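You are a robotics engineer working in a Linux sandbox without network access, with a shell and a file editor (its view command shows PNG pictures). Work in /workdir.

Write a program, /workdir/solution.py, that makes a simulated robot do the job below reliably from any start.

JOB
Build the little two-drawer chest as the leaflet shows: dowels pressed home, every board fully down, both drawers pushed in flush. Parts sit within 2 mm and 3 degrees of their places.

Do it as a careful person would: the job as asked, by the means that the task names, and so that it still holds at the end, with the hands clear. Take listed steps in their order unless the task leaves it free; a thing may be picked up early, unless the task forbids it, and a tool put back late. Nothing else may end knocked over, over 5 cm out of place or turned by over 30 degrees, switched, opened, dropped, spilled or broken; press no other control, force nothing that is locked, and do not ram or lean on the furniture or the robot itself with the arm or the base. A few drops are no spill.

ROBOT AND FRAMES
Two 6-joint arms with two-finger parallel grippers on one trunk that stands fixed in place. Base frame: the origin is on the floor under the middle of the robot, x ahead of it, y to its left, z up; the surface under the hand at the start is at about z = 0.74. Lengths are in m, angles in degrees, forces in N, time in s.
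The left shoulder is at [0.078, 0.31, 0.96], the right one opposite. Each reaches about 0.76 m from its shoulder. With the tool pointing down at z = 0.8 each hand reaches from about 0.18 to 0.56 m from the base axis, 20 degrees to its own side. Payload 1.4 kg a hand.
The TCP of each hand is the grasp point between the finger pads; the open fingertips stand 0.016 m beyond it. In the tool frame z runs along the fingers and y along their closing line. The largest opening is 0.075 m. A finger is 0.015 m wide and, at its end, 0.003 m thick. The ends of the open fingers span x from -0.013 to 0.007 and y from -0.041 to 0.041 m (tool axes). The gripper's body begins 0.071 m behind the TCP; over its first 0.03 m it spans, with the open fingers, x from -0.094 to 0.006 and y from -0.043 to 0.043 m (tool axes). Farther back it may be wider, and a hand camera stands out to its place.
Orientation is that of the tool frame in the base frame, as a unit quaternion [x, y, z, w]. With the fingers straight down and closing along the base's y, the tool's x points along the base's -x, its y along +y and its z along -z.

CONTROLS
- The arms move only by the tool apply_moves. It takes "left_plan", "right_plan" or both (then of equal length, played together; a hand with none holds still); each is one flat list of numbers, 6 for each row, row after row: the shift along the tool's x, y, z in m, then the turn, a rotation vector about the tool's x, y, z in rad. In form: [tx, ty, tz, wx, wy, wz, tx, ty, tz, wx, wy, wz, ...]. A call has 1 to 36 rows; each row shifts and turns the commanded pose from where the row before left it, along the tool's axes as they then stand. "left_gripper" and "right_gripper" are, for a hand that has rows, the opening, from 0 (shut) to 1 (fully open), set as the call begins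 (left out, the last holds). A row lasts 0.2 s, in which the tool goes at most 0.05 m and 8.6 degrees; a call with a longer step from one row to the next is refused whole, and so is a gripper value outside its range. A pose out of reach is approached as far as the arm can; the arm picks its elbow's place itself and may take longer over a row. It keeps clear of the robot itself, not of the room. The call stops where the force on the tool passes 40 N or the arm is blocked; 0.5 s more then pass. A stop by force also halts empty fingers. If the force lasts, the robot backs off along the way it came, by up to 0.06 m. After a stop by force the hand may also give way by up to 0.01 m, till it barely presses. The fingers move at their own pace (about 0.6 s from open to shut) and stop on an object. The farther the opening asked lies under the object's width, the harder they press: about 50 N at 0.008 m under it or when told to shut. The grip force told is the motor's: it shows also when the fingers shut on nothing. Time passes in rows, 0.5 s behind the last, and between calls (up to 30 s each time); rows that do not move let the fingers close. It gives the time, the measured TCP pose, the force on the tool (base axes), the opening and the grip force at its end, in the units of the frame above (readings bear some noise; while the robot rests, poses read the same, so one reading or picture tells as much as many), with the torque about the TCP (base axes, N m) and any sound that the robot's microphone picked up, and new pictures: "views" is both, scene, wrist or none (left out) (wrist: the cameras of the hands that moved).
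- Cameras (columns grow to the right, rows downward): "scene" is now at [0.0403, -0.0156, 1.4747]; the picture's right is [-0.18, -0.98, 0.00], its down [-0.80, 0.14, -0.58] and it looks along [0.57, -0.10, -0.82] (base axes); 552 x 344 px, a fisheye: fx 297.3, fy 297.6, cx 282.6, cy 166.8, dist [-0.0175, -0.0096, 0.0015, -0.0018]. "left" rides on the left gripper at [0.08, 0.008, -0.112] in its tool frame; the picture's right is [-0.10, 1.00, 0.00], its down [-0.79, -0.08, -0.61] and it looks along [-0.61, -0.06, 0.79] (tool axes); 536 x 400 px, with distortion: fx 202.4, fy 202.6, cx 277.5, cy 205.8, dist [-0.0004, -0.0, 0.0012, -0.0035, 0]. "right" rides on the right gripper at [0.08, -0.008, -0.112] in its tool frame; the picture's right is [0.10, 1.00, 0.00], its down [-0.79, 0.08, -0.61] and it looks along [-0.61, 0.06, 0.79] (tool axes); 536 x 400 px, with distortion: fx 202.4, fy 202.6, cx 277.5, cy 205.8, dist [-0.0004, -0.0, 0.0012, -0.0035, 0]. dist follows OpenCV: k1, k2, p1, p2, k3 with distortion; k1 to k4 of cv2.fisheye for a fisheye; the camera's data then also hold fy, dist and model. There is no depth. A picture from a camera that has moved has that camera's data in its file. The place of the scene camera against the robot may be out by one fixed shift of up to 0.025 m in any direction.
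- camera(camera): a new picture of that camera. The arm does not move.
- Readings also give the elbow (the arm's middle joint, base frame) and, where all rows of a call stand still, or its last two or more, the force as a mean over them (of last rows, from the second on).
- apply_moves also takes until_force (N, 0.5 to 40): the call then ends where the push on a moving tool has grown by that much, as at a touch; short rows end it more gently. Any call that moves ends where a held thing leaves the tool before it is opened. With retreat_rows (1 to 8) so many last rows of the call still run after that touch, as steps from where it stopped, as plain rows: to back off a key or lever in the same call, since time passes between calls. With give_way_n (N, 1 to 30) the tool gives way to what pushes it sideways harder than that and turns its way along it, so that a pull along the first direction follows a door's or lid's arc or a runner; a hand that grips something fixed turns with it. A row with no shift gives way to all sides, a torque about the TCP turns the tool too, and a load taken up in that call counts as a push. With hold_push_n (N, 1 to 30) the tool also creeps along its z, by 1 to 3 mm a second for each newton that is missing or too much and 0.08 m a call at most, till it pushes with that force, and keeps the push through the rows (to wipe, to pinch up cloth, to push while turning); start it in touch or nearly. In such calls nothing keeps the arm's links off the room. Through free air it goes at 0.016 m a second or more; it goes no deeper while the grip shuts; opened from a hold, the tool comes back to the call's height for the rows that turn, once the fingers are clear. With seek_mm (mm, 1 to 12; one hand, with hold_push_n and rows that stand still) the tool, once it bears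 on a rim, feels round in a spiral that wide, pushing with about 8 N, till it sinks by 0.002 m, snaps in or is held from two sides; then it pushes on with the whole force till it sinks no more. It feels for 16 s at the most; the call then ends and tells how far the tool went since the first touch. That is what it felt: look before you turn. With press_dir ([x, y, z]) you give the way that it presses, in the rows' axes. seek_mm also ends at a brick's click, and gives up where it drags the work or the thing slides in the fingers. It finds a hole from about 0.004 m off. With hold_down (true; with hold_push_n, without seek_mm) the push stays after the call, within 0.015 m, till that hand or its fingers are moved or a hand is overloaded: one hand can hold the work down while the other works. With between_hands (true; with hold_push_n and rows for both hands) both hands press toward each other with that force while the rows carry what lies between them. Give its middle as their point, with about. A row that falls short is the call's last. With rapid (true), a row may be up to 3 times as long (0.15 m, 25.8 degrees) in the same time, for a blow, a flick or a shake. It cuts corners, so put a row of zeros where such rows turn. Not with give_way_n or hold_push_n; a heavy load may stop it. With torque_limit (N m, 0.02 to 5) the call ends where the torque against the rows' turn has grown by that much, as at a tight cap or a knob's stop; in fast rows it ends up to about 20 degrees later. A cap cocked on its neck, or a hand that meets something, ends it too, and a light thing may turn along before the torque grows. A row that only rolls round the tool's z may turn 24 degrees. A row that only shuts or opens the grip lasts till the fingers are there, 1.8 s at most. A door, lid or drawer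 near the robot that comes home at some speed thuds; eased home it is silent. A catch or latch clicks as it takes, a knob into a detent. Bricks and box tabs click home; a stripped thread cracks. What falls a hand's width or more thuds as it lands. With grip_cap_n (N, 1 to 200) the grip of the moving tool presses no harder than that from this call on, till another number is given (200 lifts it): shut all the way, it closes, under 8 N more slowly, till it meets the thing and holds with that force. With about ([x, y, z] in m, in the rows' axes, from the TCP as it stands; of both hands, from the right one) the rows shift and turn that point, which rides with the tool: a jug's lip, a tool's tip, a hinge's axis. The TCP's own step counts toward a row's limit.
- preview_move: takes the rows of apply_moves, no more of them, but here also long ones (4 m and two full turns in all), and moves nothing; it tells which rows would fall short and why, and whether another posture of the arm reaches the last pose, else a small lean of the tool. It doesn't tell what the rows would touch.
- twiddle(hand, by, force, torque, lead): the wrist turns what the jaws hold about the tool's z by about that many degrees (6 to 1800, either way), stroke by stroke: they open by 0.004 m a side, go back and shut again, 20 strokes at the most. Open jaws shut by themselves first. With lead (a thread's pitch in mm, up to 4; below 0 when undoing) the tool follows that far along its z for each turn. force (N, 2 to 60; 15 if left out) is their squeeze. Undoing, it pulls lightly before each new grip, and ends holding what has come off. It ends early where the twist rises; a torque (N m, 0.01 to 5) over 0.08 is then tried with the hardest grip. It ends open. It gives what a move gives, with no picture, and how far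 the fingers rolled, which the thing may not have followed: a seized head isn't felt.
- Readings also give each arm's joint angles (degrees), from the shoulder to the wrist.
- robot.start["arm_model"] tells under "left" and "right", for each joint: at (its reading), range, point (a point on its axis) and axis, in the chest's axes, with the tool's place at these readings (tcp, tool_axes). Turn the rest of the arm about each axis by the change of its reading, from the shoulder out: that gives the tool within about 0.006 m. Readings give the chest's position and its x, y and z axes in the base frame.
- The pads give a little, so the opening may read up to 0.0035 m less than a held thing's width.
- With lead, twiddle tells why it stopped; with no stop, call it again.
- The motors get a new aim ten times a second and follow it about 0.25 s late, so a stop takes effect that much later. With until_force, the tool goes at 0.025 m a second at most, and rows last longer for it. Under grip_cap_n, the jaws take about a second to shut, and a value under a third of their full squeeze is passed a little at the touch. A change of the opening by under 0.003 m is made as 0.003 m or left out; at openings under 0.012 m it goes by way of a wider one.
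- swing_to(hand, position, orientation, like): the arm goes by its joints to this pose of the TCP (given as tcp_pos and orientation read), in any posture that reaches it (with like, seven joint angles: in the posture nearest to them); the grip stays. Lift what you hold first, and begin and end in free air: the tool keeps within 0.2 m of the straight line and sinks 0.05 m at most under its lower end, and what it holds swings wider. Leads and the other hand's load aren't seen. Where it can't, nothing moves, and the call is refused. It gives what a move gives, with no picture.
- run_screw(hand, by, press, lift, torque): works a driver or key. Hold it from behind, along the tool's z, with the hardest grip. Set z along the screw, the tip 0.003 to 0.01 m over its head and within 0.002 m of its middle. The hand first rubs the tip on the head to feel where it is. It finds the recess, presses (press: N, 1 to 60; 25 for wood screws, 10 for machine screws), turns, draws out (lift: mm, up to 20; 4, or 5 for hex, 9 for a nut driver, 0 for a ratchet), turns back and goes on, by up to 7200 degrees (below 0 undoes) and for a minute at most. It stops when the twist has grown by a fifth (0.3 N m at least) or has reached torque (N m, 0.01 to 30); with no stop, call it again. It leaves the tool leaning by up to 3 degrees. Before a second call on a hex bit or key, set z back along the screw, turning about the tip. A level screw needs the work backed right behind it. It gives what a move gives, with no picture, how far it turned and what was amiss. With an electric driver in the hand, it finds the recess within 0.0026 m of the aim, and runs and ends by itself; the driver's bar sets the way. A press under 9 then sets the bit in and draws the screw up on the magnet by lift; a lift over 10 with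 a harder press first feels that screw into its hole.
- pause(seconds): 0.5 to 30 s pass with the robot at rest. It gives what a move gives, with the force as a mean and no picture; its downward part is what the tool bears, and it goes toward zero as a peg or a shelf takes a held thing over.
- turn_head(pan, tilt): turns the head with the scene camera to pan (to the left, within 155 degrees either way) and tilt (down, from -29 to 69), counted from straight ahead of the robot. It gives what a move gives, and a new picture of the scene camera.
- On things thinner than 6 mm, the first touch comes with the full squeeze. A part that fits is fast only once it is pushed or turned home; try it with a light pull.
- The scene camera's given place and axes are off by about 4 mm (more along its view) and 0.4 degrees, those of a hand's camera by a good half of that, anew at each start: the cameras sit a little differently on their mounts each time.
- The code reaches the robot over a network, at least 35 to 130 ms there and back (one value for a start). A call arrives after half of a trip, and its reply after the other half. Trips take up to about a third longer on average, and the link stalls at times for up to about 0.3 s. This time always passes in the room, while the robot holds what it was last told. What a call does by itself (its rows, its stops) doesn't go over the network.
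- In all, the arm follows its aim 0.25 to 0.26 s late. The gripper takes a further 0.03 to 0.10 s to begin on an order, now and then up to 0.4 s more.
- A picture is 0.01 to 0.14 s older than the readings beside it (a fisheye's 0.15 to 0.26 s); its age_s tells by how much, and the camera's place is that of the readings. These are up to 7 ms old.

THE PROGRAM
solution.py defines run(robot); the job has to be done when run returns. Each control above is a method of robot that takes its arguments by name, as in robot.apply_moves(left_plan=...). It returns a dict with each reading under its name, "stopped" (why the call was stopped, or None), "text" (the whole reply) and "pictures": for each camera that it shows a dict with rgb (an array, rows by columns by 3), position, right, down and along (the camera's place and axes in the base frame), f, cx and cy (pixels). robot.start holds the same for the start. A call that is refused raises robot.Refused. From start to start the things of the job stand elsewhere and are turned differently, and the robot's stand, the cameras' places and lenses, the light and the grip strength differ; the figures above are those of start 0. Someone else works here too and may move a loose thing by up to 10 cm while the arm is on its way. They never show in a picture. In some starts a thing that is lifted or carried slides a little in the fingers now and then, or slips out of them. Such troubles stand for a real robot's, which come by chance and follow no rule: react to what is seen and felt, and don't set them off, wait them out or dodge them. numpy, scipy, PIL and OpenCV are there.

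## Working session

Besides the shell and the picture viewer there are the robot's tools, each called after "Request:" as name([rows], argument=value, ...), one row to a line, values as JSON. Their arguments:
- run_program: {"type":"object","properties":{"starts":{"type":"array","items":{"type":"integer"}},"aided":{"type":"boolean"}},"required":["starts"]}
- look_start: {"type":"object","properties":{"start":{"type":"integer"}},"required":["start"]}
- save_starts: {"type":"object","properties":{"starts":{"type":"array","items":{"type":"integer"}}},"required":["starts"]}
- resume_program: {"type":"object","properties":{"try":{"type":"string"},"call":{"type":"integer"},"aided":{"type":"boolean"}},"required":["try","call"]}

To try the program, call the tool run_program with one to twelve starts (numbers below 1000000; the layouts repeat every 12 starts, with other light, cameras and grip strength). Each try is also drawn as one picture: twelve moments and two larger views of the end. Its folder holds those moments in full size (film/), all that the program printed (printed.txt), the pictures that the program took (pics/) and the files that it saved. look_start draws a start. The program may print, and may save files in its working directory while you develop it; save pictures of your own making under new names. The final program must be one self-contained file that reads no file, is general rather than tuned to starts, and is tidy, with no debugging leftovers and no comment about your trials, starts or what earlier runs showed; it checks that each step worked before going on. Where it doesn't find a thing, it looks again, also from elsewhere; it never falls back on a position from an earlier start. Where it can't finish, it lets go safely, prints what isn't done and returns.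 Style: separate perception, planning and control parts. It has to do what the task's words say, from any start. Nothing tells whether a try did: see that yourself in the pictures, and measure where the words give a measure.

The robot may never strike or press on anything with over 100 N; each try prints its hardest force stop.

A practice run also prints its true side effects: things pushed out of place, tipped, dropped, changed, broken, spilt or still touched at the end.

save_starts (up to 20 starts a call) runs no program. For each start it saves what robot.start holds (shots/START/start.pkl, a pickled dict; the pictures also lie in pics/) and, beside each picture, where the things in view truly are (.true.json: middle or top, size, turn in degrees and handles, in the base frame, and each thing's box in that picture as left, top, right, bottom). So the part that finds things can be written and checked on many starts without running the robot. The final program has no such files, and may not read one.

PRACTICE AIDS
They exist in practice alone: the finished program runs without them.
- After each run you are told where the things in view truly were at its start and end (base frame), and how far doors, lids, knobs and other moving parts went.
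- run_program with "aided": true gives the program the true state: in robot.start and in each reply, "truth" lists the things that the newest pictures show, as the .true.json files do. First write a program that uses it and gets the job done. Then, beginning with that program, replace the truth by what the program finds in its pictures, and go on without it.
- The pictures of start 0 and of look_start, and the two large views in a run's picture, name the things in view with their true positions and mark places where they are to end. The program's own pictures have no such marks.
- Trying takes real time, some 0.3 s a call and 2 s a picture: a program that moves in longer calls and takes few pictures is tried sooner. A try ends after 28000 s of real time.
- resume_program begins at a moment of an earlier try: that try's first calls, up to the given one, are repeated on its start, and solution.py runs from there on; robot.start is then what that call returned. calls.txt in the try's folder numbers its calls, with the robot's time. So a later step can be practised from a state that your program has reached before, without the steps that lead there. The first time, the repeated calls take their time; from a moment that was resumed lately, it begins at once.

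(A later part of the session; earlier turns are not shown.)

```bash
cd /workdir; cat src/m_carcass.py src/n_drawers.py
```

```text
# ======================================================================================
# The job: partition, sides, back and top
# ======================================================================================

# Places on the chest are given in its frame.
BACK_PLACES = [pose((0.057, 0, PLINTH_TOP * MM), rot_z(turn * DEG)) for turn in (-90, 90)]
TOP_PLACE = pose((0, 0, (PLINTH_TOP + 75) * MM))
BACK_FEET = np.array([[-0.1245, 0, 0], [0.1245, 0, 0]])
SEATED = spread(0.5, 0.5, 2, 0.6, 1, 0.25)
FAR_SIDE = {'left': -1, 'right': 1}
# Where each board can be pressed down, in its own frame.
UPRIGHT_SPOTS = [(x, 0, 0.075) for x in (-0.02, 0.008)]
BACK_SPOTS = [(x, 0, 0.073) for x in (-0.07, 0.07)]
TOP_SPOTS = [(-0.006, y, 0.015) for y in (-0.11, 0, 0.11)]


def slanted(place, hand, slide=-8.5, far=(5, 4), near=(7, 17)):
    """A pose of the back at the top of the grooves; unless told otherwise, the one from which a hand feeds it in.

    In millimetres: how far it has slid toward the end that is far from the hand, and how far
    the foot of each end is behind its groove and above the sides.
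    """
    side = FAR_SIDE[hand]
    (x, z), (twist, tip) = np.add(far, near) / 2, side * np.subtract(far, near) / 249
    return pose(place[:3, 3] + np.array([x, side * slide, 75 + z]) * MM, rot_z(-twist) @ rot_x(tip) @ place[:3, :3])


class Carcass:
    """Puts up the boards of the chest."""

    def __init__(self, bench):
        self.bench, self.survey, self.rig, self.world, self.plan = bench, bench.survey, bench.rig, bench.world, bench.plan
        self.chest = self.world.chest

    def stand(self, upright):
        """Stands the partition or a side on its two dowels."""
        place = pose(np.array([0, UPRIGHTS[upright.name][2], PLINTH_TOP]) * MM)
        if not upright.hand and not upright.base:
            stages = [self.world.top.pose @ pose((-0.01, y, 0.015), rot_z(turn * DEG))
                      for y in (-0.06, -0.03, 0, 0.03, 0.06) for turn in range(-135, 136, 15)]
            self.bench.fetch(upright, UPRIGHT_GRIPS, [self.chest.pose @ place], stages=stages)
        if upright.hand:
            self.mount(upright, place, 0.019)
        self.approve(upright, place, UPRIGHT_SPOTS)

    def fit_back(self):
        """Slides the back down the grooves of the sides."""
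        back = self.world.back
        if not back.hand and not back.base:
            self.take_back(back)
        if back.hand:
            self.thread(back, max(BACK_PLACES, key=lambda place: self.plan.ease(
                back.hand, self.back_way(place, back.hand) @ inverse(back.grip), 0.01).sum()))
        self.approve(back, max(BACK_PLACES, key=lambda place: place[:3, 0] @ back.pose[:3, 0]), BACK_SPOTS, 0.07)

    def back_way(self, place, hand):
        return self.chest.pose @ np.array([raised(slanted(place, hand), -0.012), place])

    def take_back(self, back):
        """Takes up the back with the hand that is to fit it, or with the other one, which passes it on."""
        direct = best_of([self.plan.choose(hand, BACK_GRIPS, [back.pose, *self.back_way(place, hand)], [back])
                          for place in BACK_PLACES for hand in HANDS])
        first, last = self.plan.relay('left', back, BACK_GRIPS, self.back_way(BACK_PLACES[0], 'right'))
        if last and first.score / 3 + last.score - 0.5 > direct.score:
            self.bench.take(back, first)
            self.bench.pass_on(back, last)
        elif direct:
            self.bench.take(back, direct)
        else:
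            raise Trouble('no hand can bring the back to its place')

    def lower(self, part, place, height, step):
        """Aims a held part at a height over its place, and tells how much higher it has stayed."""
        self.rig.glide(part.hand, self.chest.pose @ raised(place, height) @ inverse(part.grip), step)
        return part.pose[2, 3] - place[2, 3] - height

    def thread(self, back, place):
        """Feeds the held back into the grooves and lowers it; if that fails, lifts it out again."""
        hand = back.hand
        self.bench.bring(back, self.chest.pose @ raised(slanted(place, hand), 0.012))
        self.survey.watch(back, [self.chest.pose @ place])
        try:
            self.feed_in(back, place)
            for height in (0.045, 0.025, 0.008):
                if self.lower(back, place, height, 0.004) > 0.006:
                    break
            self.rig.press(hand, 8, rows=20)
        except Trouble:
            self.rig.relax(hand)
            self.bench.lift(back)
            raise
        self.leave(back, place, 0.075)

    def feed_in(self, back, place):
        """Sweeps the back's far end along its side until it slips into the groove, then the near end over the other one."""
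        hand, side = back.hand, FAR_SIDE[back.hand]
        near, far = sorted(BACK_FEET, key=lambda foot: side * apply(place, foot)[1])

        def sweep(offsets, foot, force=(0, 0, 0), step=0.003):
            self.rig.glide(hand, self.chest.pose @ slanted(place, hand, *offsets) @ inverse(back.grip), step,
                           force=self.chest.pose[:3, :3] @ force, point=apply(back.grip, foot))
            return side * apply(inverse(self.chest.pose), back.pose[:3, 3])[1]

        self.bench.hover(back, self.chest, slanted(place, hand), far, within=0.001)
        sweep((-8.5, (5, -9), (7, 4)), far)
        sweep((-3, (5, -9), (7, 4)), far, (0, side * 0.7, 0))
        if not any(sweep((slide, (-2, -9), (7, 4)), far, (-1, 0, 0), 0.001) > -0.0022 for slide in (-2, -2, -2)):
            raise Trouble('the back has not found the first groove')
        self.rig.relax(hand)
        sweep((0.5, (0, -10), (5, 4)), near)
        sweep((1, (0, -14), (5, -1.5)), near, (0, side * 0.7, 0))
        for behind in (-3, -3, 3):
            sweep((0.5, (0, -15), (behind, -2)), near, (0.4 * behind, 0, 0), 0.001)
            sweep((0, (0, -16), (0, -5)), near)
            if apply(back.pose, near)[2] < place[2, 3] + 0.0715:
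                break
        self.rig.relax(hand)
        self.lower(back, place, 0.06, 0.003)
        self.chest.stir(1)
        self.bench.check_hold(back)
        if apply(back.pose, BACK_FEET)[:, 2].max() > place[2, 3] + 0.07:
            raise Trouble('the back has not found its grooves')

    def cap(self):
        """Puts the top on the six pins."""
        top = self.world.top
        if not top.hand and not top.base:
            self.bench.fetch(top, TOP_GRIPS, [self.chest.pose @ raised(TOP_PLACE, height) for height in (0.012, 0)])
        if top.hand:
            self.mount(top, TOP_PLACE, 0.0097)
        self.approve(top, TOP_PLACE, TOP_SPOTS)

    def mount(self, part, place, pegs):
        """Lowers a held board onto pegs that stand out so far, and presses it down."""
        hand = part.hand
        self.bench.bring(part, self.chest.pose @ raised(place, pegs + 0.02))
        self.survey.watch(part, [self.chest.pose @ place])
        for _ in range(3):
            self.bench.hover(part, self.chest, raised(place, pegs + 0.0025))
            if self.lower(part, place, pegs - 0.008, 0.002) < 0.0035:
                self.rig.press(hand, 12, rows=20)
                return self.leave(part, place, pegs)
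            self.rig.relax(hand)
            self.rig.rise(hand, 0.008)
            self.chest.stir(0.7)
            self.bench.check_hold(part)
        raise Trouble(f'the {part.name} has not found its pegs')

    def leave(self, part, place, guided):
        """Lets go of a board that is guided over so long a way to its place, and looks at it."""
        hand = part.hand
        self.rig.relax(hand)
        self.rig.release(hand, self.rig.arms[hand].width + 0.012)
        part.base, part.pose = self.chest, self.chest.pose @ raised(place, np.clip(part.pose[2, 3] - place[2, 3], 0, guided))
        part.doubt(SEATED)
        self.rig.rise(hand, 0.04)
        self.rig.look(hand)

    def misfit(self, part, place):
        """Measures how far a mounted board is from being fully down; infinite if it is beside its place."""
        if not any(self.survey.inspect(part) for _ in range(3)):
            part.base, part.lost = None, True
            raise Trouble(f'the {part.name} does not show on the chest')
        corners = part.shell(1.0)
        off = apply(inverse(self.chest.pose) @ part.pose, corners) - apply(place, corners)
        return off[:, 2].max() if np.abs(off[:, :2]).max() < 0.004 else np.inf

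    def approve(self, part, place, spots, guided=0.007):
        """Counts a mounted board as part of the chest once it is fully down, and presses on it where it is high.

        If that does not help, it is to be taken up again.
        """
        for attempt in range(6):
            misfit = self.misfit(part, place)
            if misfit < 0.0016:
                return self.chest.join(part, place)
            if attempt in (1, 2, 3) and misfit < guided:
                self.bench.push_down(max(apply(part.pose, spots), key=lambda spot: spot[2]), 25)
                part.pose = self.chest.pose @ place
                part.doubt(SEATED)
        part.base = None
        raise Trouble(f'the {part.name} is not fully down')


# ======================================================================================
# The job: the drawers
# ======================================================================================

CHEST_FRONT, BAY_Y, BAY_HALF = -0.0675, 0.06375, 0.0557
DRAWER_REAR = (0.1165, 0, 0.03)
DRAWER_EDGES = np.array([[0, side * BAY_HALF, 0.045] for side in (-1, 1)])
IN_BAY = spread(3, 0.8, 0.2, 0.1, 0.1, 0.7)


def flush(bay):
    return pose((CHEST_FRONT, bay, PLINTH_TOP * MM))


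class Drawers:
    """Slides the drawers into the chest and pushes them flush."""

    def __init__(self, bench):
        self.bench, self.survey, self.rig, self.world, self.plan = bench, bench.survey, bench.rig, bench.world, bench.plan
        self.chest, self.empty, self.bay = self.world.chest, [-BAY_Y, BAY_Y], None

    def way_in(self, bay):
        """A drawer's places, in the chest's frame, on its way over the rail in front and into a bay.

        It goes in askew, with one corner first, and steps aside until that meets the wall; then the other corner is clear.
        Each row has, in millimetres and degrees: the rear's depth and sidestep, the skew, the front's height and the dip.
        """
        rail, side = (RAILS[1] * MM - self.chest.pose[0, 3] - CHEST_FRONT + DRAWER_REAR[0]) / MM, np.sign(bay)
        way = [(-11, -3, 5, 29, 2.5), (-0.5, -3, 5, 29, 2.5), (-0.5, 4.5, 5, 29, 2.5), (12, 2, 4.5, 29, 2.5), (30, 0, 0.5, 29, 2.5),
               (rail + 11, 0, 0, 28, 2.5), (rail + 19, 0, 0, 18.5, 0.5), (85, 0, 0, 17.5, 0)]
        return np.array([pose((CHEST_FRONT + depth * MM, bay + side * aside * MM, z * MM), rot_z(-side * skew * DEG))
                         @ pose((-DRAWER_REAR[0], 0, 0), rot_y(dip * DEG)) for depth, aside, skew, z, dip in way])

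    def advance(self):
        """Does the next thing toward one more drawer in its bay."""
        drawers = [drawer for drawer in self.world.drawers if not drawer.home]
        drawer = next((drawer for drawer in drawers if drawer.hand or drawer.base), None)
        if drawer is None:
            self.take_next(drawers)
        elif drawer.hand:
            self.slide_in(drawer)
        else:
            self.close(drawer)

    def take_next(self, drawers):
        if not drawers:
            self.survey.relocate()
            raise Trouble('a drawer is missing')
        goals = {bay: self.chest.pose @ self.way_in(bay)[[0, -1]] for bay in self.empty}

        def worth(pair):
            drawer, bay = pair
            direct = self.plan.either(FRONT_GRIPS, [drawer.pose, *goals[bay]], [drawer]).score
            return max(direct, self.plan.either(DRAWER_GRIPS, [drawer.pose], [drawer]).score / 3 - 5)

        drawer, self.bay = max(itertools.product(drawers, self.empty), key=worth)
        self.bench.fetch(drawer, FRONT_GRIPS, goals[self.bay], DRAWER_GRIPS, drawer_places(0.03, np.arange(-90, 91, 30) * DEG))

    def depth(self, drawer):
        return (inverse(self.chest.pose) @ drawer.pose)[0, 3]

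    def lead(self, drawer, place):
        """Moves a held drawer toward a place, and tells how far it stays behind."""
        self.rig.glide(drawer.hand, self.chest.pose @ place @ inverse(drawer.grip), 0.004, point=apply(drawer.grip, DRAWER_REAR))
        return place[0, 3] - self.depth(drawer)

    def slide_in(self, drawer):
        hand, chest, way = drawer.hand, self.chest, self.way_in(self.bay)
        self.bench.bring(drawer, chest.pose @ shifted(way[0], (-0.008, 0, 0.02)))
        self.survey.watch(drawer, chest.pose @ way[[0, -1]])
        self.bench.hover(drawer, chest, way[0], DRAWER_REAR, chest.pose[:3, 0], 0.001, 0.6 * DEG)
        try:
            for place in way[1:]:
                if not any(self.lead(drawer, place) < lag for lag in (0.003, 0.005)):
                    raise Trouble('the drawer has caught on its way in')
        except Trouble:
            self.rig.relax(hand)
            for place in [*way[:0:-1], way[0], shifted(way[0], (-0.015, 0, 0))]:
                if place[0, 3] < self.depth(drawer):
                    self.lead(drawer, place)
            chest.stir(1.5)
            raise
        self.rig.relax(hand)
        self.rig.release(hand, self.rig.arms[hand].width + 0.008)
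        drawer.base, drawer.pose = chest, chest.pose @ pose((self.depth(drawer), self.bay, PLINTH_TOP * MM))
        drawer.doubt(IN_BAY)
        self.rig.rise(hand, 0.045)
        self.rig.look(hand)

    def close(self, drawer):
        """Measures how far a drawer stands out of its bay, and pushes it unless it is flush."""
        if not any(self.survey.inspect(drawer) for _ in range(3)):
            drawer.base, drawer.lost = None, True
            raise Trouble('the drawer does not show in its bay')
        proud = CHEST_FRONT - apply(inverse(self.chest.pose) @ drawer.pose, DRAWER_EDGES)[:, 0]
        if proud.mean() > 0.0009:
            self.push(drawer, proud)
        elif proud.mean() < -0.0012:
            self.pull(drawer)
        else:
            self.empty.remove(self.bay)
            self.chest.join(drawer, flush(self.bay))

    def push(self, drawer, proud):
        """Pushes on the drawer's edge that stands out most, until the fingers meet the board beside it."""
        chest, out = self.chest, proud.max()
        places = [chest.pose @ pose((-gap, 0, 0)) for gap in (0.008, out + 0.01)]
        choices = [self.plan.either(front_touches(point), places, [drawer]) for point in apply(flush(self.bay), DRAWER_EDGES)]
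        choice = choices[np.argmax([choice.score for choice in choices] + 2000 * proud)]
        if not choice:
            raise Trouble('no hand can push the drawer')
        hand, ahead = choice.hand, chest.pose[:3, 0]
        self.rig.go(hand, chest.pose @ shifted(choice.tool, (-out - 0.015, 0, 0.01)), 0.0)
        self.bench.line_up(hand, lambda: chest.pose @ choice.tool, out + 0.008, way=-ahead, within=0.0012)
        tool = chest.pose @ choice.tool
        if out > 0.008:
            self.rig.glide(hand, shifted(tool, -0.005 * ahead), 0.004)
            self.rig.settle(hand, shifted(tool, -0.004 * ahead), within=0.0012, tries=2, way=ahead)
        self.rig.glide(hand, tool, 0.002, force=3 * ahead)
        self.rig.relax(hand)
        self.rig.glide(hand, shifted(tool, (-0.025, 0, 0.02)))
        drawer.pose = chest.pose @ flush(self.bay)
        drawer.doubt(IN_BAY)
        chest.stir(1)

    def pull(self, drawer):
        """Draws a drawer that has gone in too far out again by its knob."""
        choice = self.plan.either(KNOB_GRIPS, [drawer.pose, shifted(drawer.pose, (-0.012, 0, 0))], [drawer])
        if not choice:
            raise Trouble('no hand can pull the drawer')
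        hand, back = choice.hand, -0.012 * self.chest.pose[:3, 0]
        self.rig.go(hand, raised(drawer.pose @ choice.tool, 0.035), choice.opening)
        self.bench.line_up(hand, lambda: drawer.pose @ choice.tool, 0.02, within=0.0012)
        self.rig.glide(hand, drawer.pose @ choice.tool)
        self.bench.grip(hand, choice.width)
        self.rig.glide(hand, shifted(drawer.pose @ choice.tool, back), 0.003)
        self.rig.relax(hand)
        self.rig.release(hand, choice.opening)
        drawer.pose = shifted(drawer.pose, back)
        drawer.doubt(IN_BAY)
        self.rig.rise(hand, 0.035)
```

```bash
cd /workdir; cat src/i_control.py src/j_survey.py
```

```text
# ======================================================================================
# Control: moving the soft arms, gripping, pressing and looking
# ======================================================================================

def rows_along(hand, joints):
    tools = [forward(q, hand) for q in joints]
    return np.array([step_between(a, b) for a, b in zip(tools, tools[1:])])


def paced(paths, steps):
    """Joint angles, row by row, along the hands' paths: with given row lengths, starting and ending gently."""
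    moves = np.array([rows_along(hand, path) for hand, path in paths.items()])
    sizes = np.maximum(np.linalg.norm(moves[..., :3], axis=2), np.linalg.norm(moves[..., 3:], axis=2) / 3.2).max(axis=0)
    run = np.r_[0, np.cumsum(sizes / steps + 1e-9)]
    for count in itertools.count(1):
        speeds = np.minimum(1, np.minimum(np.arange(1, count + 1) / 2, np.arange(count, 0, -1) / 3))
        if speeds.sum() >= run[-1]:
            break
    marks = np.r_[0, np.cumsum(speeds), speeds.sum()] * run[-1] / speeds.sum()
    return {hand: np.array([np.interp(marks, run, column) for column in path.T]).T for hand, path in paths.items()}


def parked(hand):
    """Joint angles that keep a hand out of the way and out of the scene camera's view."""
    side = 1 if hand == 'left' else -1
    return backward(pose([0.28, side * 0.53, 0.97], tool_axes(side * 20 * DEG, 15 * DEG)), hand)


class Rig:
    """Works the robot, and keeps the world and the calibration in step with it."""

    def __init__(self, robot, world):
        self.robot, self.world = robot, world
        self.arms = {hand: Arm(hand, robot.start) for hand in HANDS}
        lenses = {hand: Picture(robot.start['pictures'][hand], hand) for hand in HANDS}
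        self.cal = Calibration({hand: inverse(forward(arm.q, hand)) @ lenses[hand].given for hand, arm in self.arms.items()})
        self.plan = Planner(world, self.cal, self.arms, lenses)
        self.tool = self.plan.tool
        self.onlooker = None

    def call(self, name, **arguments):
        try:
            reply = getattr(self.robot, name)(**arguments)
        except self.robot.Refused as refusal:
            raise Trouble(f'{name} was refused: {refusal}')
        for hand, arm in self.arms.items():
            if hand + '_tcp_pos' in reply:
                moved = arm.read(reply)
                if moved > 0.15 * DEG:
                    self.cal.travelled(hand, moved)
        self.carry()
        return reply

    def carry(self):
        for part in self.world.parts():
            if part.hand:
                part.pose = self.tool(part.hand) @ part.grip

    def send(self, joints, opening=None, **options):
        """One call of rows through the joint angles of one or both hands; raises Trouble if they do not all run."""
        for hand, path in joints.items():
            options[hand + '_plan'] = rows_along(hand, path).ravel().tolist()
            if opening is not None:
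                options[hand + '_gripper'] = float(np.clip(opening / FULL_OPENING, 0, 1))
            self.arms[hand].command = path[-1]
        try:
            reply = self.call('apply_moves', **options)
            fault = reply['stopped'] or next((key for key in reply if 'hand out of reach' in key), None)
            if fault:
                raise Trouble(fault)
        except Trouble:
            for hand in joints:
                self.forget_command(hand)
            raise
        return reply

    def hold_still(self, *hands, rows=1, **options):
        return self.send({hand: [self.arms[hand].command] * (rows + 1) for hand in hands}, **options)

    def forget_command(self, hand):
        arm = self.arms[hand]
        arm.command, arm.command_known, arm.sag = arm.q, False, np.zeros(6)

    def follow(self, paths, steps, opening=None):
        joints = paced({hand: np.vstack([self.arms[hand].command, path]) for hand, path in paths.items()}, steps)
        for first in range(0, min(map(len, joints.values())) - 1, 36):
            self.send({hand: path[first:first + 37] for hand, path in joints.items()}, opening)

    def regain_command(self, hand):
        """Puts the command where the arm is, after a call that has left it unknown."""
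        arm = self.arms[hand]
        if not arm.command_known:
            tool, arm.command = forward(arm.q, hand), arm.q
            with contextlib.suppress(Trouble):
                self.call('swing_to', hand=hand, position=tool[:3, 3].tolist(),
                          orientation=Rotation.from_matrix(tool[:3, :3]).as_quat().tolist())
            arm.command_known = True

    def move(self, hand, goal, opening=None, wary=False):
        """Takes a hand to some joint angles along a free way, and tells if it got there; if wary, it stops short of a tight spot."""
        arm, load = self.arms[hand], self.world.load(hand)
        if not np.all(np.isfinite(goal)):
            raise Trouble(f'the {hand} hand does not reach')
        self.onlooker = None if hand == self.onlooker else self.onlooker
        self.regain_command(hand)
        opening = None if load else opening
        path, clear = self.plan.route(hand, goal, max(arm.width, opening or 0))
        stop = np.flatnonzero(clear[:np.flatnonzero(clear < 0.011).max(initial=0)] > 0.015).max(initial=0)
        short = wary and stop > 6
        if short:
            path, clear = path[:stop + 1], clear[:stop + 1]
        steps = np.clip(1.2 * np.minimum(clear[1:], clear[:-1]), 0.008, 0.03 if load else 0.04)
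        fade = np.clip(np.linspace(4, -4, len(path)), 0, 1)[:, None]
        last = np.clip((path[-1] - path[max(-4, -len(path))]) / STICKING, -1, 1)
        path = path + fade * (arm.command - arm.q) + fade[::-1] * 0.8 * STICKING * last
        arm.sag = np.zeros(6)
        self.follow({hand: path[1:]}, steps, opening)
        return not short

    def travel(self, hand, tool, opening=None):
        """Takes a hand to a pose, with a look before any tight spot."""
        if not self.move(hand, self.cal.joints(hand, tool), opening, wary=True):
            self.look(hand)
            self.move(hand, self.cal.joints(hand, tool), opening)

    def go(self, hand, tool, opening=None):
        """Takes a hand to a pose, with the other one out of its way."""
        if self.plan.near(hand, tool):
            self.park(other(hand))
        self.travel(hand, tool, opening)

    def park(self, *hands):
        for hand in hands:
            if np.abs(self.arms[hand].q - parked(hand)).max() > 5 * DEG:
                self.move(hand, parked(hand))

    def course(self, hand, goal, force=(0, 0, 0), point=TIP_MIDDLE):
        """Commands that move a hand straight to a pose, leading each joint by its friction and by a force to be added."""
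        self.regain_command(hand)
        arm = self.arms[hand]
        start, shares = self.tool(hand) @ pose(point), np.linspace(0, 1, 9)
        tools = np.array([blend(start, goal @ pose(point), share) for share in shares]) @ pose(-point)
        path = self.cal.joints(hand, tools, arm.sense)
        way = path[-1] - path[0]
        path += self.cal.joints(hand, goal, np.where(np.abs(way) > 0.15 * DEG, np.sign(way), arm.sense)) - path[-1]
        if not np.all(np.isfinite(path)):
            raise Trouble(f'the {hand} hand does not reach')
        moving = np.abs(way) > np.array([0.03, 0.03, 0.04, 0.06, 0.08, 0.25]) * DEG
        lead = arm.command - arm.q
        taut = (lead - arm.sag) * np.sign(way) > 0.5 * STICKING
        lead = np.where(moving & ~taut, arm.sag + STICKING * np.sign(way), lead)
        extra = jacobian(path[-1], hand, point)[:3].T @ self.cal.board()[:3, :3] @ force / STIFFNESS
        path = path[1:] + lead + shares[1:, None] * extra
        path[-1] = np.where(moving, path[-1], arm.command + extra)
        return path

    def glide(self, hand, goal, step=0.008, **options):
        self.follow({hand: self.course(hand, goal, **options)}, step)

    def is_at(self, hand, goal, point, within, way, turn):
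        """Whether a point of a hand is where the goal puts it; along a given way it may be further off."""
        error = apply(self.tool(hand), point) - apply(goal, point)
        askew = np.linalg.norm(step_between(self.tool(hand), goal)[3:])
        return np.linalg.norm(error - 0.6 * (error @ way) * way) < within and askew < turn

    def settle(self, hand, goal, point=TIP_MIDDLE, within=0.0008, tries=4, way=UP, turn=DEG):
        """Corrects a hand until it is at its goal, or has had so many tries."""
        for _ in range(tries):
            if self.is_at(hand, goal, point, within, way, turn):
                break
            self.glide(hand, goal, point=point)

    def relax(self, *hands):
        """Takes back the commands to where the arms are, so that they no longer push."""
        for hand in hands:
            self.regain_command(hand)
        self.follow({hand: [self.arms[hand].q] for hand in hands}, 0.015)
        for hand in hands:
            self.arms[hand].sag = np.zeros(6)

    def rise(self, hand, height, step=0.01):
        """Lifts a hand straight up, or as nearly so as the arm can."""
        self.glide(hand, self.cal.tool(hand, self.plan.lifted(hand, self.arms[hand].q, height)), step)

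    def press(self, hand, force, rows=8, **options):
        """Presses straight down, and tells if something snapped home."""
        try:
            reply = self.call('apply_moves', hold_push_n=force, press_dir=(-self.tool(hand)[2, :3]).tolist(),
                              **{hand + '_plan': [0.0] * 6 * rows}, **options)
        finally:
            self.forget_command(hand)
            self.world.chest.stir(1)
        return 'snap' in str(reply.get('heard'))

    def set_fingers(self, hand, opening, **options):
        self.hold_still(hand, opening=opening, **options)
        return self.arms[hand].width

    def release(self, hand, opening):
        load = self.world.load(hand)
        if load:
            load.hand = load.errand = None
        self.set_fingers(hand, opening)
        self.world.chest.stir(0.5)

    def look(self, *hands):
        """Takes pictures, also with an onlooker's camera, and refines all by them; tells the pictures and the parts seen."""
        hands += (self.onlooker,) * (self.onlooker not in (None, *hands))
        reply = self.hold_still(*hands, views='wrist')
        pictures = [Picture(reply['pictures'][hand], hand) for hand in hands]
        for picture in pictures:
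            arm = self.arms[picture.hand]
            picture.pose, picture.cov, _ = self.cal.expect(arm.hand, arm.q, arm.sense)
        blockers = [self.world.room] + [self.plan.hand(hand) for hand in HANDS]
        tools = {hand: self.tool(hand) for hand in HANDS}
        parts = self.world.parts()
        seen = observe(pictures, parts, blockers)
        for picture in pictures:
            picture.blockers, picture.solids = blockers, Solids(parts + blockers[1:])
            tools[picture.hand] = picture.pose @ self.cal.fingers[picture.hand]
            if picture.sound:
                self.cal.learn(picture.hand, self.arms[picture.hand].q, self.arms[picture.hand].sense, picture)
        for part in seen:
            if part.hand:
                part.grip = inverse(tools[part.hand]) @ part.pose
        self.carry()
        return pictures, seen


# ======================================================================================
# The job: finding the board and the loose parts
# ======================================================================================

BOARD_LEVEL = 0.749
DRAWER_AREA = (-0.185, 0.3, -0.37, 0.37)
DOWEL_AREA = (-0.2, 0.42, -0.42, 0.42)
# Tool places (x, y toward the hand's side, z) and attitudes (swing, tilt, roll) for the first pictures.
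FIRST_VIEWS = [(-0.03, 0.1, 0.2, 0, 15, 0), (0, 0.06, 0.17, 0, 25, 50), (-0.02, 0.12, 0.16, 0, 20, -50),
               (-0.05, 0.08, 0.15, 30, 25, 0), (-0.03, 0.12, 0.16, -25, 25, 0)]


class Survey:
    """Finds out where the board, the hands and the loose parts are."""

    def __init__(self, rig):
        self.rig, self.world, self.cal, self.plan = rig, rig.world, rig.cal, rig.plan

    def begin(self):
        self.rig.follow({hand: np.linspace(self.rig.arms[hand].q, parked(hand), 8)[1:] for hand in HANDS}, 0.04)
        self.overview()
        for hand in HANDS:
            self.calibrate(hand)

    def scene(self):
        """A scene picture that is fitted to the board, and the board's pose as this camera has it."""
        for pan, tilt in ((6, 55), (0, 50), (18, 58), (-10, 60)):
            picture = Picture(self.rig.call('turn_head', pan=pan, tilt=tilt)['pictures']['scene'])
            rough = find_board(picture, BOARD_LEVEL)
            if rough is not None:
                self.world.room = self.world.room or make_room(rough[0, 3])
                picture.pose, picture.cov = inverse(rough) @ picture.given, spread(15, 15, 15, 0.8, 0.8, 0.8)
                known = [part for part in self.world.parts() if not part.lost and not part.hand]
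                picture.blockers = [self.world.room]
                refine([picture], known, [], picture.blockers)
                if picture.sound:
                    board = picture.given @ inverse(picture.pose)
                    return picture, pose([*board[:2, 3], BOARD_LEVEL], rot_z(heading(board)))
        raise Trouble('the work board is not in sight')

    def overview(self):
        """Places the board and the drawers by the scene camera."""
        picture, board = self.scene()
        self.cal.set_board(board, 15 * MM, 1.2 * DEG)
        self.add_drawers(picture)

    def relocate(self):
        """Looks over the whole board for the parts that are no longer where they were."""
        self.rig.park(*HANDS)
        picture = self.scene()[0]
        self.world.drawers = [drawer for drawer in self.world.drawers if drawer not in self.world.lost()]
        for part in self.world.lost():
            places = [shifted(part.pose, (x, y, 0)) for x, y in itertools.product(np.arange(-0.1, 0.11, 0.025), repeat=2)]
            place = track_down(picture, part, self.world.besides(part), places, spread(10, 10, 3, 0.5, 0.5, 10))
            if place is None:
                raise Trouble(f'the {part.name} is nowhere to be seen')
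            part.pose, part.lost = place, False
            part.doubt(spread(3, 3, 3, 1, 1, 2))
        self.add_drawers(picture)

    def shift_board(self, board, shift, turn):
        self.world.room.pose = inverse(board) @ self.cal.board() @ self.world.room.pose
        self.cal.set_board(board, shift, turn)
        self.rig.carry()

    def add_drawers(self, picture):
        masks = []
        for _ in range(4):
            picture.solids, picture.free = Solids(self.world.parts() + masks), None
            place = spot_drawer(picture, DRAWER_AREA) if len(self.world.drawers) < 2 else None
            if place is None:
                break
            drawer = make_drawer(place)
            drawer.doubt(spread(5, 5, 2, 1.5, 1.5, 4))
            (self.world.drawers if confirm(picture, drawer, self.world.parts()) else masks).append(drawer)
            drawer.rest(0)
            drawer.stir(2)

    def calibrate(self, hand):
        side = 1 if hand == 'left' else -1
        sound, offsets = 0, []
        for x, y, z, swing, tilt, roll in FIRST_VIEWS:
            place = np.array([x, side * y, z])
            outward = unit((place - apply(inverse(self.cal.board()), SHOULDER[hand])) * [1, 1, 0])
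            R = tool_axes(np.arctan2(outward[1], outward[0]) - side * swing * DEG, tilt * DEG, roll * DEG)
            tools = np.array([pose(place - back * outward, R) for back in np.arange(0, 0.25, 0.01)])
            reachable = joint_room(self.cal.joints(hand, tools)) > 3 * DEG
            if reachable.any():
                self.rig.travel(hand, tools[reachable.argmax()], FULL_OPENING)
                picture = self.rig.look(hand)[0][0]
                sound += picture.sound
                offsets.append(spot_fingers(picture, self.rig.arms[hand].width, self.cal.fingers[hand]))
        self.rig.park(hand)
        offsets = [offset for offset in offsets if offset is not None]
        if sound < 3 or not offsets:
            raise Trouble(f'the {hand} camera does not make out the board and the fingers')
        self.cal.fingers[hand] = self.cal.fingers[hand] @ step_pose(np.median(offsets, axis=0))

    def look_at(self, points, weights, hands=HANDS):
        """Takes the picture that shows most of some weighted points; None if no hand can look there."""
        views = {hand: self.plan.view(hand, points, weights) for hand in hands}
        hand = max(hands, key=lambda hand: views[hand][1])
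        if views[hand][0] is None:
            return None
        self.rig.go(hand, views[hand][0])
        return self.rig.look(hand)[0][0]

    def watch(self, part, way):
        """Posts the free hand where its camera shows the chest and a held part on its way there."""
        hand = other(part.hand)
        tool = self.plan.vantage(hand, part, way)[0]
        if tool is not None:
            self.rig.travel(hand, tool)
            self.rig.onlooker = hand
        self.rig.look(part.hand)

    def inspect(self, part):
        """Measures how a part stands on the chest, and tells if it was seen."""
        views = {hand: self.plan.vantage(hand, part) for hand in HANDS}
        hand = min(HANDS, key=lambda hand: views[hand][1])
        if views[hand][0] is None:
            raise Trouble(f'no hand can look at the {part.name}')
        self.rig.go(hand, views[hand][0])
        part.stir(0.5)
        return part in self.rig.look(hand)[1]

    def update_dowels(self, picture, area=DOWEL_AREA):
        """Strikes out the loose dowels that a picture does not show where it should, and enters the new ones."""
        if not picture.sound:
            return
        counts = picture.counts
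        for dowel in self.world.loose_dowels():
            looked, found = counts.get(dowel, (0, 0))
            if looked >= 10 and found < 0.45 * looked:
                self.world.dowels.remove(dowel)
        picture.solids, picture.free = Solids(self.world.parts() + picture.blockers[1:]), None
        for place in spot_dowels([picture], self.plan.things(), area):
            dowel = make_dowel(place)
            dowel.doubt(spread(1, 1, 3, 3, 3, 1) if stands(dowel) else spread(2, 2, 0.4, 2, 2, 8))
            if confirm(picture, dowel, self.world.parts()) and stands_out(picture, dowel):
                axis, eye = apply(dowel.pose, [[0, 0, z] for z in (-0.008, 0, 0.008)]), picture.pose[:3, 3]
                twice = self.world.dowels and np.isfinite(Solids(self.world.dowels).cast(eye, axis - eye)[0]).any()
                # Next to a drawer, wood counts as a dowel only if the drawer itself has been made out.
                walled = any(Solids([drawer]).distance(axis).min() < (0.002 if looked < 1.7 * found else 0.02)
                             for drawer, (looked, found) in counts.items() if drawer in self.world.drawers)
                fitted = Solids([self.world.chest.pegs()]).distance(axis + np.linspace(0, 0.03, 7)[:, None, None] * unit(eye - axis)).min() < 0.005
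                if not (twice or walled or fitted) and Solids(self.world.parts()).distance(axis).max() > 0.002:
                    self.world.dowels.append(dowel)

    def find_dowels(self, wanted, near=None, views=12):
        """Looks round, first near the holder or a given point, until so many loose dowels are known."""
        points, open_ = resting_places(self.plan.things(), 0.008, DOWEL_AREA)
        points = points[open_]
        middle = np.c_[np.clip(points[:, 0], -0.12, 0.3), np.full(len(points), HOLDER_Y * MM)] if near is None else near[:2]
        weights = np.exp(-np.linalg.norm(points[:, :2] - middle, axis=1) / 0.05) * np.where(points[:, 2] > 0.03, 0.1, 1)
        for _ in range(views):
            if len(self.world.loose_dowels()) >= wanted:
                break
            some = self.plan.random.choice(len(points), 700, p=weights / weights.sum())
            picture = self.look_at(points[some], np.ones(len(some)))
            if picture is None:
                weights[some] *= 0.1
            else:
                weights *= 1.02 - np.minimum(1, 1.5 * sight(picture, points)[1])
                self.update_dowels(picture)
```

```bash
cd /workdir; for s in 84 85 87 91 94 95; do echo "=== $s"; grep -E "TROUBLE|checkpoint" runs/029_start$s/log.txt | cut -c1-170; done
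```

```text
=== 84
[57 128s] checkpoint draw_board_near
[530 1009s] checkpoint set_dowels
[631 1221s] checkpoint stand_uprights
[671 1301s] TROUBLE stopped in row 5 (left hand): the held thing left the tool; the commanded pose is now the measured one
[678 1314s] TROUBLE the back is nowhere to be seen
[685 1327s] TROUBLE the back is nowhere to be seen
[692 1340s] TROUBLE the back is nowhere to be seen
[699 1354s] TROUBLE the back is nowhere to be seen
[706 1367s] TROUBLE the back is nowhere to be seen
[713 1381s] TROUBLE the back is nowhere to be seen
=== 85
[52 118s] checkpoint draw_board_near
[127 303s] TROUBLE the dowel has not found its hole
[534 1064s] checkpoint set_dowels
[619 1238s] checkpoint stand_uprights
[649 1292s] TROUBLE no hand can bring the back to its place
[651 1294s] TROUBLE no hand can bring the back to its place
[653 1296s] TROUBLE no hand can bring the back to its place
[655 1299s] TROUBLE no hand can bring the back to its place
[657 1301s] TROUBLE no hand can bring the back to its place
[659 1303s] TROUBLE no hand can bring the back to its place
[661 1306s] TROUBLE no hand can bring the back to its place
=== 87
[55 122s] checkpoint draw_board_near
[355 675s] TROUBLE the right fingers have missed their hold
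[436 849s] TROUBLE no loose dowel can be taken
[448 884s] TROUBLE no loose dowel can be taken
[475 978s] TROUBLE no loose dowel can be taken
[484 998s] TROUBLE no loose dowel can be taken
[496 1033s] TROUBLE no loose dowel can be taken
[508 1068s] TROUBLE no loose dowel can be taken
[515 1082s] TROUBLE no loose dowel can be taken
[596 1275s] TROUBLE the left fingers hold something thinner than a dowel
[621 1348s] TROUBLE no loose dowel can be taken
[661 1460s] TROUBLE no loose dowel can be taken
[668 1474s] TROUBLE no loose dowel can be taken
[677 1493s] TROUBLE no loose dowel can be taken
[693 1546s] TROUBLE no loose dowel can be taken
[722 1629s] TROUBLE no loose dowel can be taken
=== 91
[56 120s] checkpoint draw_board_near
[517 1000s] checkpoint set_dowels
[608 1188s] checkpoint stand_uprights
[678 1330s] checkpoint fit_back
[724 1408s] checkpoint put_top_on
[823 1604s] TROUBLE the drawer has caught on its way in
[854 1664s] TROUBLE right hand out of reach, approached as far as the arm can
[873 1700s] TROUBLE stopped in row 3 (right hand): the force on the tool passed its limit at 42 N (the readings are from after the stop); the commanded pose is now the me
[892 1731s] TROUBLE stopped in row 3 (right hand): the force on the tool passed its limit at 40 N (the readings are from after the stop); the commanded pose is now the me
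[911 1763s] TROUBLE stopped in row 5 (right hand): the force on the tool passed its limit at 42 N (the readings are from after the stop); the commanded pose is now the me
[929 1793s] TROUBLE stopped in row 3 (right hand): the force on the tool passed its limit at 41 N (the readings are from after the stop); the commanded pose is now the me
[947 1823s] TROUBLE stopped in row 5 (right hand): the force on the tool passed its limit at 40 N (the readings are from after the stop); the commanded pose is now the me
[965 1854s] TROUBLE stopped in row 5 (right hand): the force on the tool passed its limit at 41 N (the readings are from after the stop); the commanded pose is now the me
[985 1887s] TROUBLE stopped in row 4 (right hand): the force on the tool passed its limit at 41 N (the readings are from after the stop); the commanded pose is now the me
=== 94
[50 111s] checkpoint draw_board_near
[380 709s] TROUBLE the dowel has not found its hole
[392 740s] TROUBLE the dowel has not found its hole
[499 942s] checkpoint set_dowels
[515 979s] TROUBLE the left hand does not reach
[519 990s] TROUBLE stopped in row 2 (left hand): the force on the tool passed its limit at 40 N (the readings are from after the stop); the commanded pose is now the meas
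[519 990s] TROUBLE the left hand does not reach
[524 997s] TROUBLE the left hand does not reach
[526 999s] TROUBLE the left hand does not reach
[528 1001s] TROUBLE the left hand does not reach
[530 1003s] TROUBLE the left hand does not reach
[532 1005s] TROUBLE the left hand does not reach
=== 95
[55 121s] checkpoint draw_board_near
[509 971s] TROUBLE the right fingers have missed their hold
[515 983s] TROUBLE no loose dowel can be taken
[598 1136s] TROUBLE the left fingers have missed their hold
```

```bash
cd /workdir; cat src/b_kit.py; cat dev/hooks.py | head -120
```

```text
# ======================================================================================
# The kit: shapes of the parts, in millimetres, each in its own frame
# ======================================================================================

OTHER, WHITE, BLUE, WOOD, PINK, BLACK, BROWN, GREY = range(8)
RESTING = spread(1.5, 1.5, 0.1, 0.05, 0.05, 0.8)


class Part:
    """A rigid thing, and where it is.

    Its outline comes from boxes and from round pieces (pins, holes); the bulk lists further
    boxes that only take up room.  The play is the covariance of the ways in which it can shift.
    A held part has a hand, and a grip: its pose in that tool's frame; if it is only to be set
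    down elsewhere, that place is its errand.  A part that has been put on the chest has that
    for its base, until it is found to be home.
    """

    def __init__(self, name, boxes=(), rounds=(), bulk=(), at=None, edges=True):
        self.name = name
        self.boxes, self.bulk = ([(np.array(b[0:6:2]) * MM, np.array(b[1:6:2]) * MM, b[6]) for b in group]
                                 for group in (boxes, bulk))
        self.rounds = [(points * MM, colour) for points, colour in rounds]
        self.edges = edges
        self.pose = self.taken_from = np.eye(4) if at is None else at
        self.cov, self.play = spread(0.4, 0.4, 0.2, 0.1, 0.1, 0.2), RESTING
        self.hand = self.grip = self.errand = self.base = None
        self.home = self.lost = False

    def doubt(self, play, frame=None):
        """Sets how uncertain the pose is, along and about the axes of a frame (or of the board, at the part)."""
        local = inverse(self.pose) @ (pose(self.pose[:3, 3]) if frame is None else frame)
        turn = np.kron(np.eye(2), local[:3, :3])
        turn[:3, 3:] = np.cross(local[:3, 3], local[:3, :3].T).T
        self.cov = self.play = turn @ play @ turn.T

    def stir(self, size):
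        """Allows for the part having shifted by so many times its play."""
        self.cov = self.cov + size ** 2 * self.play

    def rest(self, level):
        """Takes the part to stand upright on a level."""
        self.pose = pose([*self.pose[:2, 3], level], rot_z(heading(self.pose)))
        self.doubt(RESTING)

    def at(self, place):
        """A copy at another pose."""
        twin = copy.copy(self)
        twin.pose = place
        return twin

    def shell(self, spacing=0.015):
        """Points all over the part, in its own frame."""
        return np.vstack([surface(lo, hi, spacing) for lo, hi, _ in self.boxes + self.bulk])


def turned(profile, x=0.0, y=0.0):
    """Points on an upright round piece; the profile lists (height, radius)."""
    a = np.arange(16) * np.pi / 8
    return np.vstack([np.c_[x + r * np.cos(a), y + r * np.sin(a), np.full(16, z)] for z, r in profile])


PEGS = (-42, 30)
PLINTH_TOP = 17
HOLES = [(x, y) for y in (-127.5, 0, 127.5) for x in PEGS]
HOLDER_Y = -178
HOLDER_HOLES = [(x, HOLDER_Y) for x in (-100, -60, -20, 20, 60, 100)]
UPRIGHTS = {'partition': (54.2, 185, 0), 'right side': (67.5, 232, -127.5), 'left side': (67.5, 279, 127.5)}
BACK_Y = 322
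RACKS = [(y, 40, 8) for _, y, _ in UPRIGHTS.values()] + [(BACK_Y, 75, 2)]
TABLE = -9
RAILS = (-150, -50)


def make_board():
    """The work board with all that is fixed to it: a dowel holder, rails and clips."""
    rails = [(*RAILS, y - 6, y + 6, 0, 25, BLACK) for y in (-70, 70)]
    clips = [(a * x - 8, a * x + 8, y + b * (half + 3) - 3, y + b * (half + 3) + 3, 0, 16, BLACK)
             for y, x, half in RACKS for a in (-1, 1) for b in (-1, 1)]
    boxes = [(-180, 180, -350.3, 350.3, -8, -0.7, BLUE), (-120, 120, -193.3, -163, 0.5, 11.3, BLACK)]
    return Part('work board', boxes, bulk=rails + clips)


class Chest(Part):
    """The plinth with all that has come home on it; its frame is under the plinth's middle."""

    def __init__(self):
        holes = [(turned([(PLINTH_TOP, 4.2)], x, y), BLACK) for x, y in HOLES]
        super().__init__('chest', [(-67.4, 67.4, -134.8, 134.8, 2.5, 16.8, WHITE)], holes, at=pose((0.085, 0, 0)))

    def join(self, part, place):
        """Makes a part a piece of the chest, at a place in its frame."""
        boxes, bulk = ([(*np.sort(apply(place, [lo, hi]), axis=0), colour) for lo, hi, colour in group]
                       for group in (part.boxes, part.bulk))
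        bare = [(points, colour) for points, colour in self.rounds
                if not any(np.all((lo < points.mean(axis=0)) & (points.mean(axis=0) < hi)) for lo, hi, _ in boxes + bulk)]
        self.rounds = bare + [(apply(place, points), colour) for points, colour in part.rounds]
        self.boxes, self.bulk, part.home = self.boxes + boxes, self.bulk + bulk, True

    def pegs(self):
        """The dowels, pins and knobs alone."""
        twin = self.at(self.pose)
        twin.boxes = []
        return twin


def make_upright(name):
    rear, y, _ = UPRIGHTS[name]
    pins = [(turned([(75, 4), (82.5, 4), (84.7, 2.5)], x), WOOD) for x in PEGS]
    return Part(name, [(-67.5, rear, -7.4, 7.4, 0.5, 74.7, WHITE)], pins,
                [(x - 4, x + 4, -4, 4, 75, 85, WOOD) for x in PEGS], pose((0, y * MM, 0)))


def make_back():
    return Part('back', [(-124.5, 124.5, -1.4, 1.4, -0.3, 73.2, BROWN)], at=pose((0, BACK_Y * MM, 0)))


def make_top():
    return Part('top', [(-67.4, 67.4, -134.8, 134.8, 0.3, 14.8, WHITE), (55.6, 67.4, -134.8, 134.8, 14.8, 40, WHITE)],
                at=pose((-0.1, 0, 0.025)))


def make_drawer(at):
    """A drawer; its frame is at the middle of the front's lower edge, with x toward the back."""
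    boxes = [(0, 7.8, -55.1, 55.1, 0.5, 72.8, PINK), (7.8, 116.5, -55.1, -50.2, 0, 62.8, WOOD), (7.8, 116.5, 50.2, 55.1, 0, 62.8, WOOD),
             (113.7, 118.7, -52.5, 52.5, 0, 62.8, WOOD), (7.8, 113.7, -50.2, 50.2, 0, 4.2, WOOD)]
    knob = turned([(-20, 5), (-16, 8.5), (-12, 4.5)])[:, ::-1] + [0, 0, 39]
    return Part('drawer', boxes, [(knob, WOOD)], [(-20, 0, -8.5, 8.5, 30.5, 47.5, WOOD)], at)


def make_dowel(at):
    """A dowel; its frame is in its middle, with z along it."""
    shape = turned([(-15, 2.6), (-13.3, 4), (13.3, 4), (15, 2.6)])
    return Part('dowel', rounds=[(shape, WOOD)], bulk=[(-3.8, 3.8, -3.8, 3.8, -15, 15, WOOD)], at=at)


def make_room(distance):
    """The table, and the space taken by the leaflets, by things beside the board and by the robot."""
    trunk = 160 - distance / MM
    return Part('room', [(-215, 600, -900, 900, -60, TABLE, GREY)], edges=False, bulk=[
        (265, 600, -900, 900, TABLE, 260, OTHER), (-215, 270, 395, 900, TABLE, 70, OTHER),
        (-215, 270, -900, -395, TABLE, 70, OTHER), (trunk - 200, trunk, -900, 900, -300, 700, OTHER)])


class World:
    """What is known of the things on the table."""

    def __init__(self):
        self.room, self.board, self.chest = None, make_board(), Chest()
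        self.uprights = [make_upright(name) for name in UPRIGHTS]
        self.back, self.top = make_back(), make_top()
        self.drawers, self.dowels = [], []

    def parts(self):
        """The work board, and all that can move on it."""
        parts = [self.board, self.chest, *self.uprights, self.back, self.top, *self.drawers, *self.dowels]
        return [part for part in parts if not part.home]

    def besides(self, part):
        return [rest for rest in self.parts() if rest is not part]

    def loose_dowels(self):
        return [dowel for dowel in self.dowels if not dowel.hand]

    def lost(self):
        return [part for part in self.parts() if part.lost and not part.hand]

    def load(self, hand):
        return next((part for part in self.parts() if part.hand == hand), None)
def show(d): return mm(d.pose[:3,3])
def pose_txt(T): return mm(T[:3,3]),(rotvec(T[:3,:3])/DEG).round(1).tolist()
def rel(s,p): return pose_txt(inverse(s.world.chest.pose)@p.pose)
def hooks():
    for n in ('lay_out','hand_over','insert','drive'):
        wrap(Dowelling,n,before=lambda s,*a,n=n:say('==',n,*[(d.hand,mm(d.grip[:3,3]),d.grip[:3,2].round(2).tolist(),mm(s.overlap(d))) for d in a[:1]],*a[1:2]))
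    for n in ('pick','nudge'):
        wrap(Dowelling,n,before=lambda s,d,c,*a,n=n:say('==',n,show(d),true_of(d)[0],c.hand,round(c.score,1),*a,'known',len(s.world.loose_dowels()),'empty',len(s.empty)))
    wrap(Survey,'find_dowels',lambda s,r,*a,**k:say('dowels',[(show(d),true_of(d)[0]) for d in s.world.loose_dowels()]))
    wrap(Rig,'set_fingers',lambda s,r,h,o,**k:say('fingers',h[0],mm(o),mm(r),'tip',mm(apply(s.tool(h),TIP_MIDDLE))))
    wrap(Rig,'press',lambda s,r,h,*a,**k:say('press',h[0],a,r,P.force[h],mm(apply(s.tool(h),TIP_MIDDLE)),[pose_txt(d.pose) for d in s.world.parts() if d.hand]))
    wrap(Bench,'take',before=lambda s,p,c,*a:say('== take',p.name,pose_txt(p.pose),true_of(p),c.hand,round(c.score,1),mm(c.tool[:3,3]),c.tool[:3,2].round(2)))
    wrap(Bench,'pass_on',before=lambda s,p,c:say('== pass_on',p.name,c.hand,round(c.score,1),mm(c.tool[:3,3]),c.tool[:3,2].round(2)))
    wrap(Bench,'set_down',before=lambda s,p,T:say('== set_down',p.name,pose_txt(T)))
    wrap(Bench,'hover',lambda s,r,p,*a,**k:say('hover',p.name,rel(s,p),true_of(p),'q',(s.rig.arms[p.hand].q/DEG).round().tolist()))
    wrap(Bench,'push_down',before=lambda s,p,f:say('== push_down',mm(p),f))
    wrap(Carcass,'misfit',lambda s,r,p,*a:say('== misfit',p.name,mm(r),rel(s,p),true_of(p),'chest',pose_txt(s.chest.pose),true_of(s.chest)))
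    wrap(Carcass,'lower',lambda s,r,p,pl,h,*a:say('lower',p.name,mm(h),'stays',mm(r),rel(s,p),P.force[p.hand]))
    wrap(Planner,'vantage',lambda s,r,h,p,*a:say('vantage',h[0],p.name,mm(r[1]),r[0] is not None and mm((r[0]@inverse(s.cal.fingers[h]))[:3,3])))
    wrap(Survey,'relocate',lambda s,r:say('== relocated',[(p.name,pose_txt(p.pose)) for p in s.world.drawers+[s.world.top]]),lambda s:say('== relocate',[p.name for p in s.world.parts() if p.lost]))
    wrap(Drawers,'push',before=lambda s,p,proud:say('== push',mm(proud),rel(s,p),true_of(p),true_of(s.chest)))
    wrap(Drawers,'pull',before=lambda s,p:say('== pull',rel(s,p),true_of(p),true_of(s.chest)))
    wrap(Chest,'join',before=lambda s,p,T:say('== join',p.name,pose_txt(inverse(s.pose)@p.pose),true_of(p),pose_txt(s.pose),true_of(s)))
    wrap(Bench,'slide_board',lambda s,r,g:say('== slid',mm(g[:2,3]),mm(s.cal.board()[:2,3]),true_board() is not None and pose_txt(true_board())))
    wrap(Rig,'glide',lambda s,r,h,*a,**k:[say('glide',d.name,pose_txt(inverse(s.world.chest.pose)@d.pose) if d.name=='drawer' else mm(apply(inverse(s.world.chest.pose)@d.pose,BACK_FEET)-np.array([0.057,0,0.092])),P.force[h]) for d in s.world.parts() if d.hand==h and d.name in ('drawer','back') and len(a)>1 and a[1]<0.005])
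    wrap(Rig,'follow',lambda s,r,paths,*a,**k:len(paths)==2 and s.world.room and say('both',[mm(s.tool(h)[:3,3]) for h in HANDS],P.force))
    wrap(Rig,'move',lambda s,r,h,*a,**k:r or say('wary',h[0],mm(s.tool(h)[:3,3])))
    wrap(Job,'next_stop',lambda s,r,g:say('next_stop',mm(g[:2,3]),r is not None and mm(r[:2,3]),[round(s.rig.plan.handle(h,np.eye(4)).score,1) for h in HANDS]))
    wrap(Job,'recover',before=lambda s:say('== recover'))
def stages(robot,names,ck=None):
    instrument(robot); hooks(); name=''
    try:
        job=load(ck) if ck else Job(P)
        if not ck: job.survey.begin()
        for name in names:
            (getattr(job,name) if isinstance(name,str) else lambda:name(job))(); name=getattr(name,'__name__',name); keep(job,name); print(name,P.n,round(P.t),end='; ')
    except Exception: say(traceback.format_exc()); print('FAILED',name,traceback.format_exc()[-200:])
    finally: finish()
```

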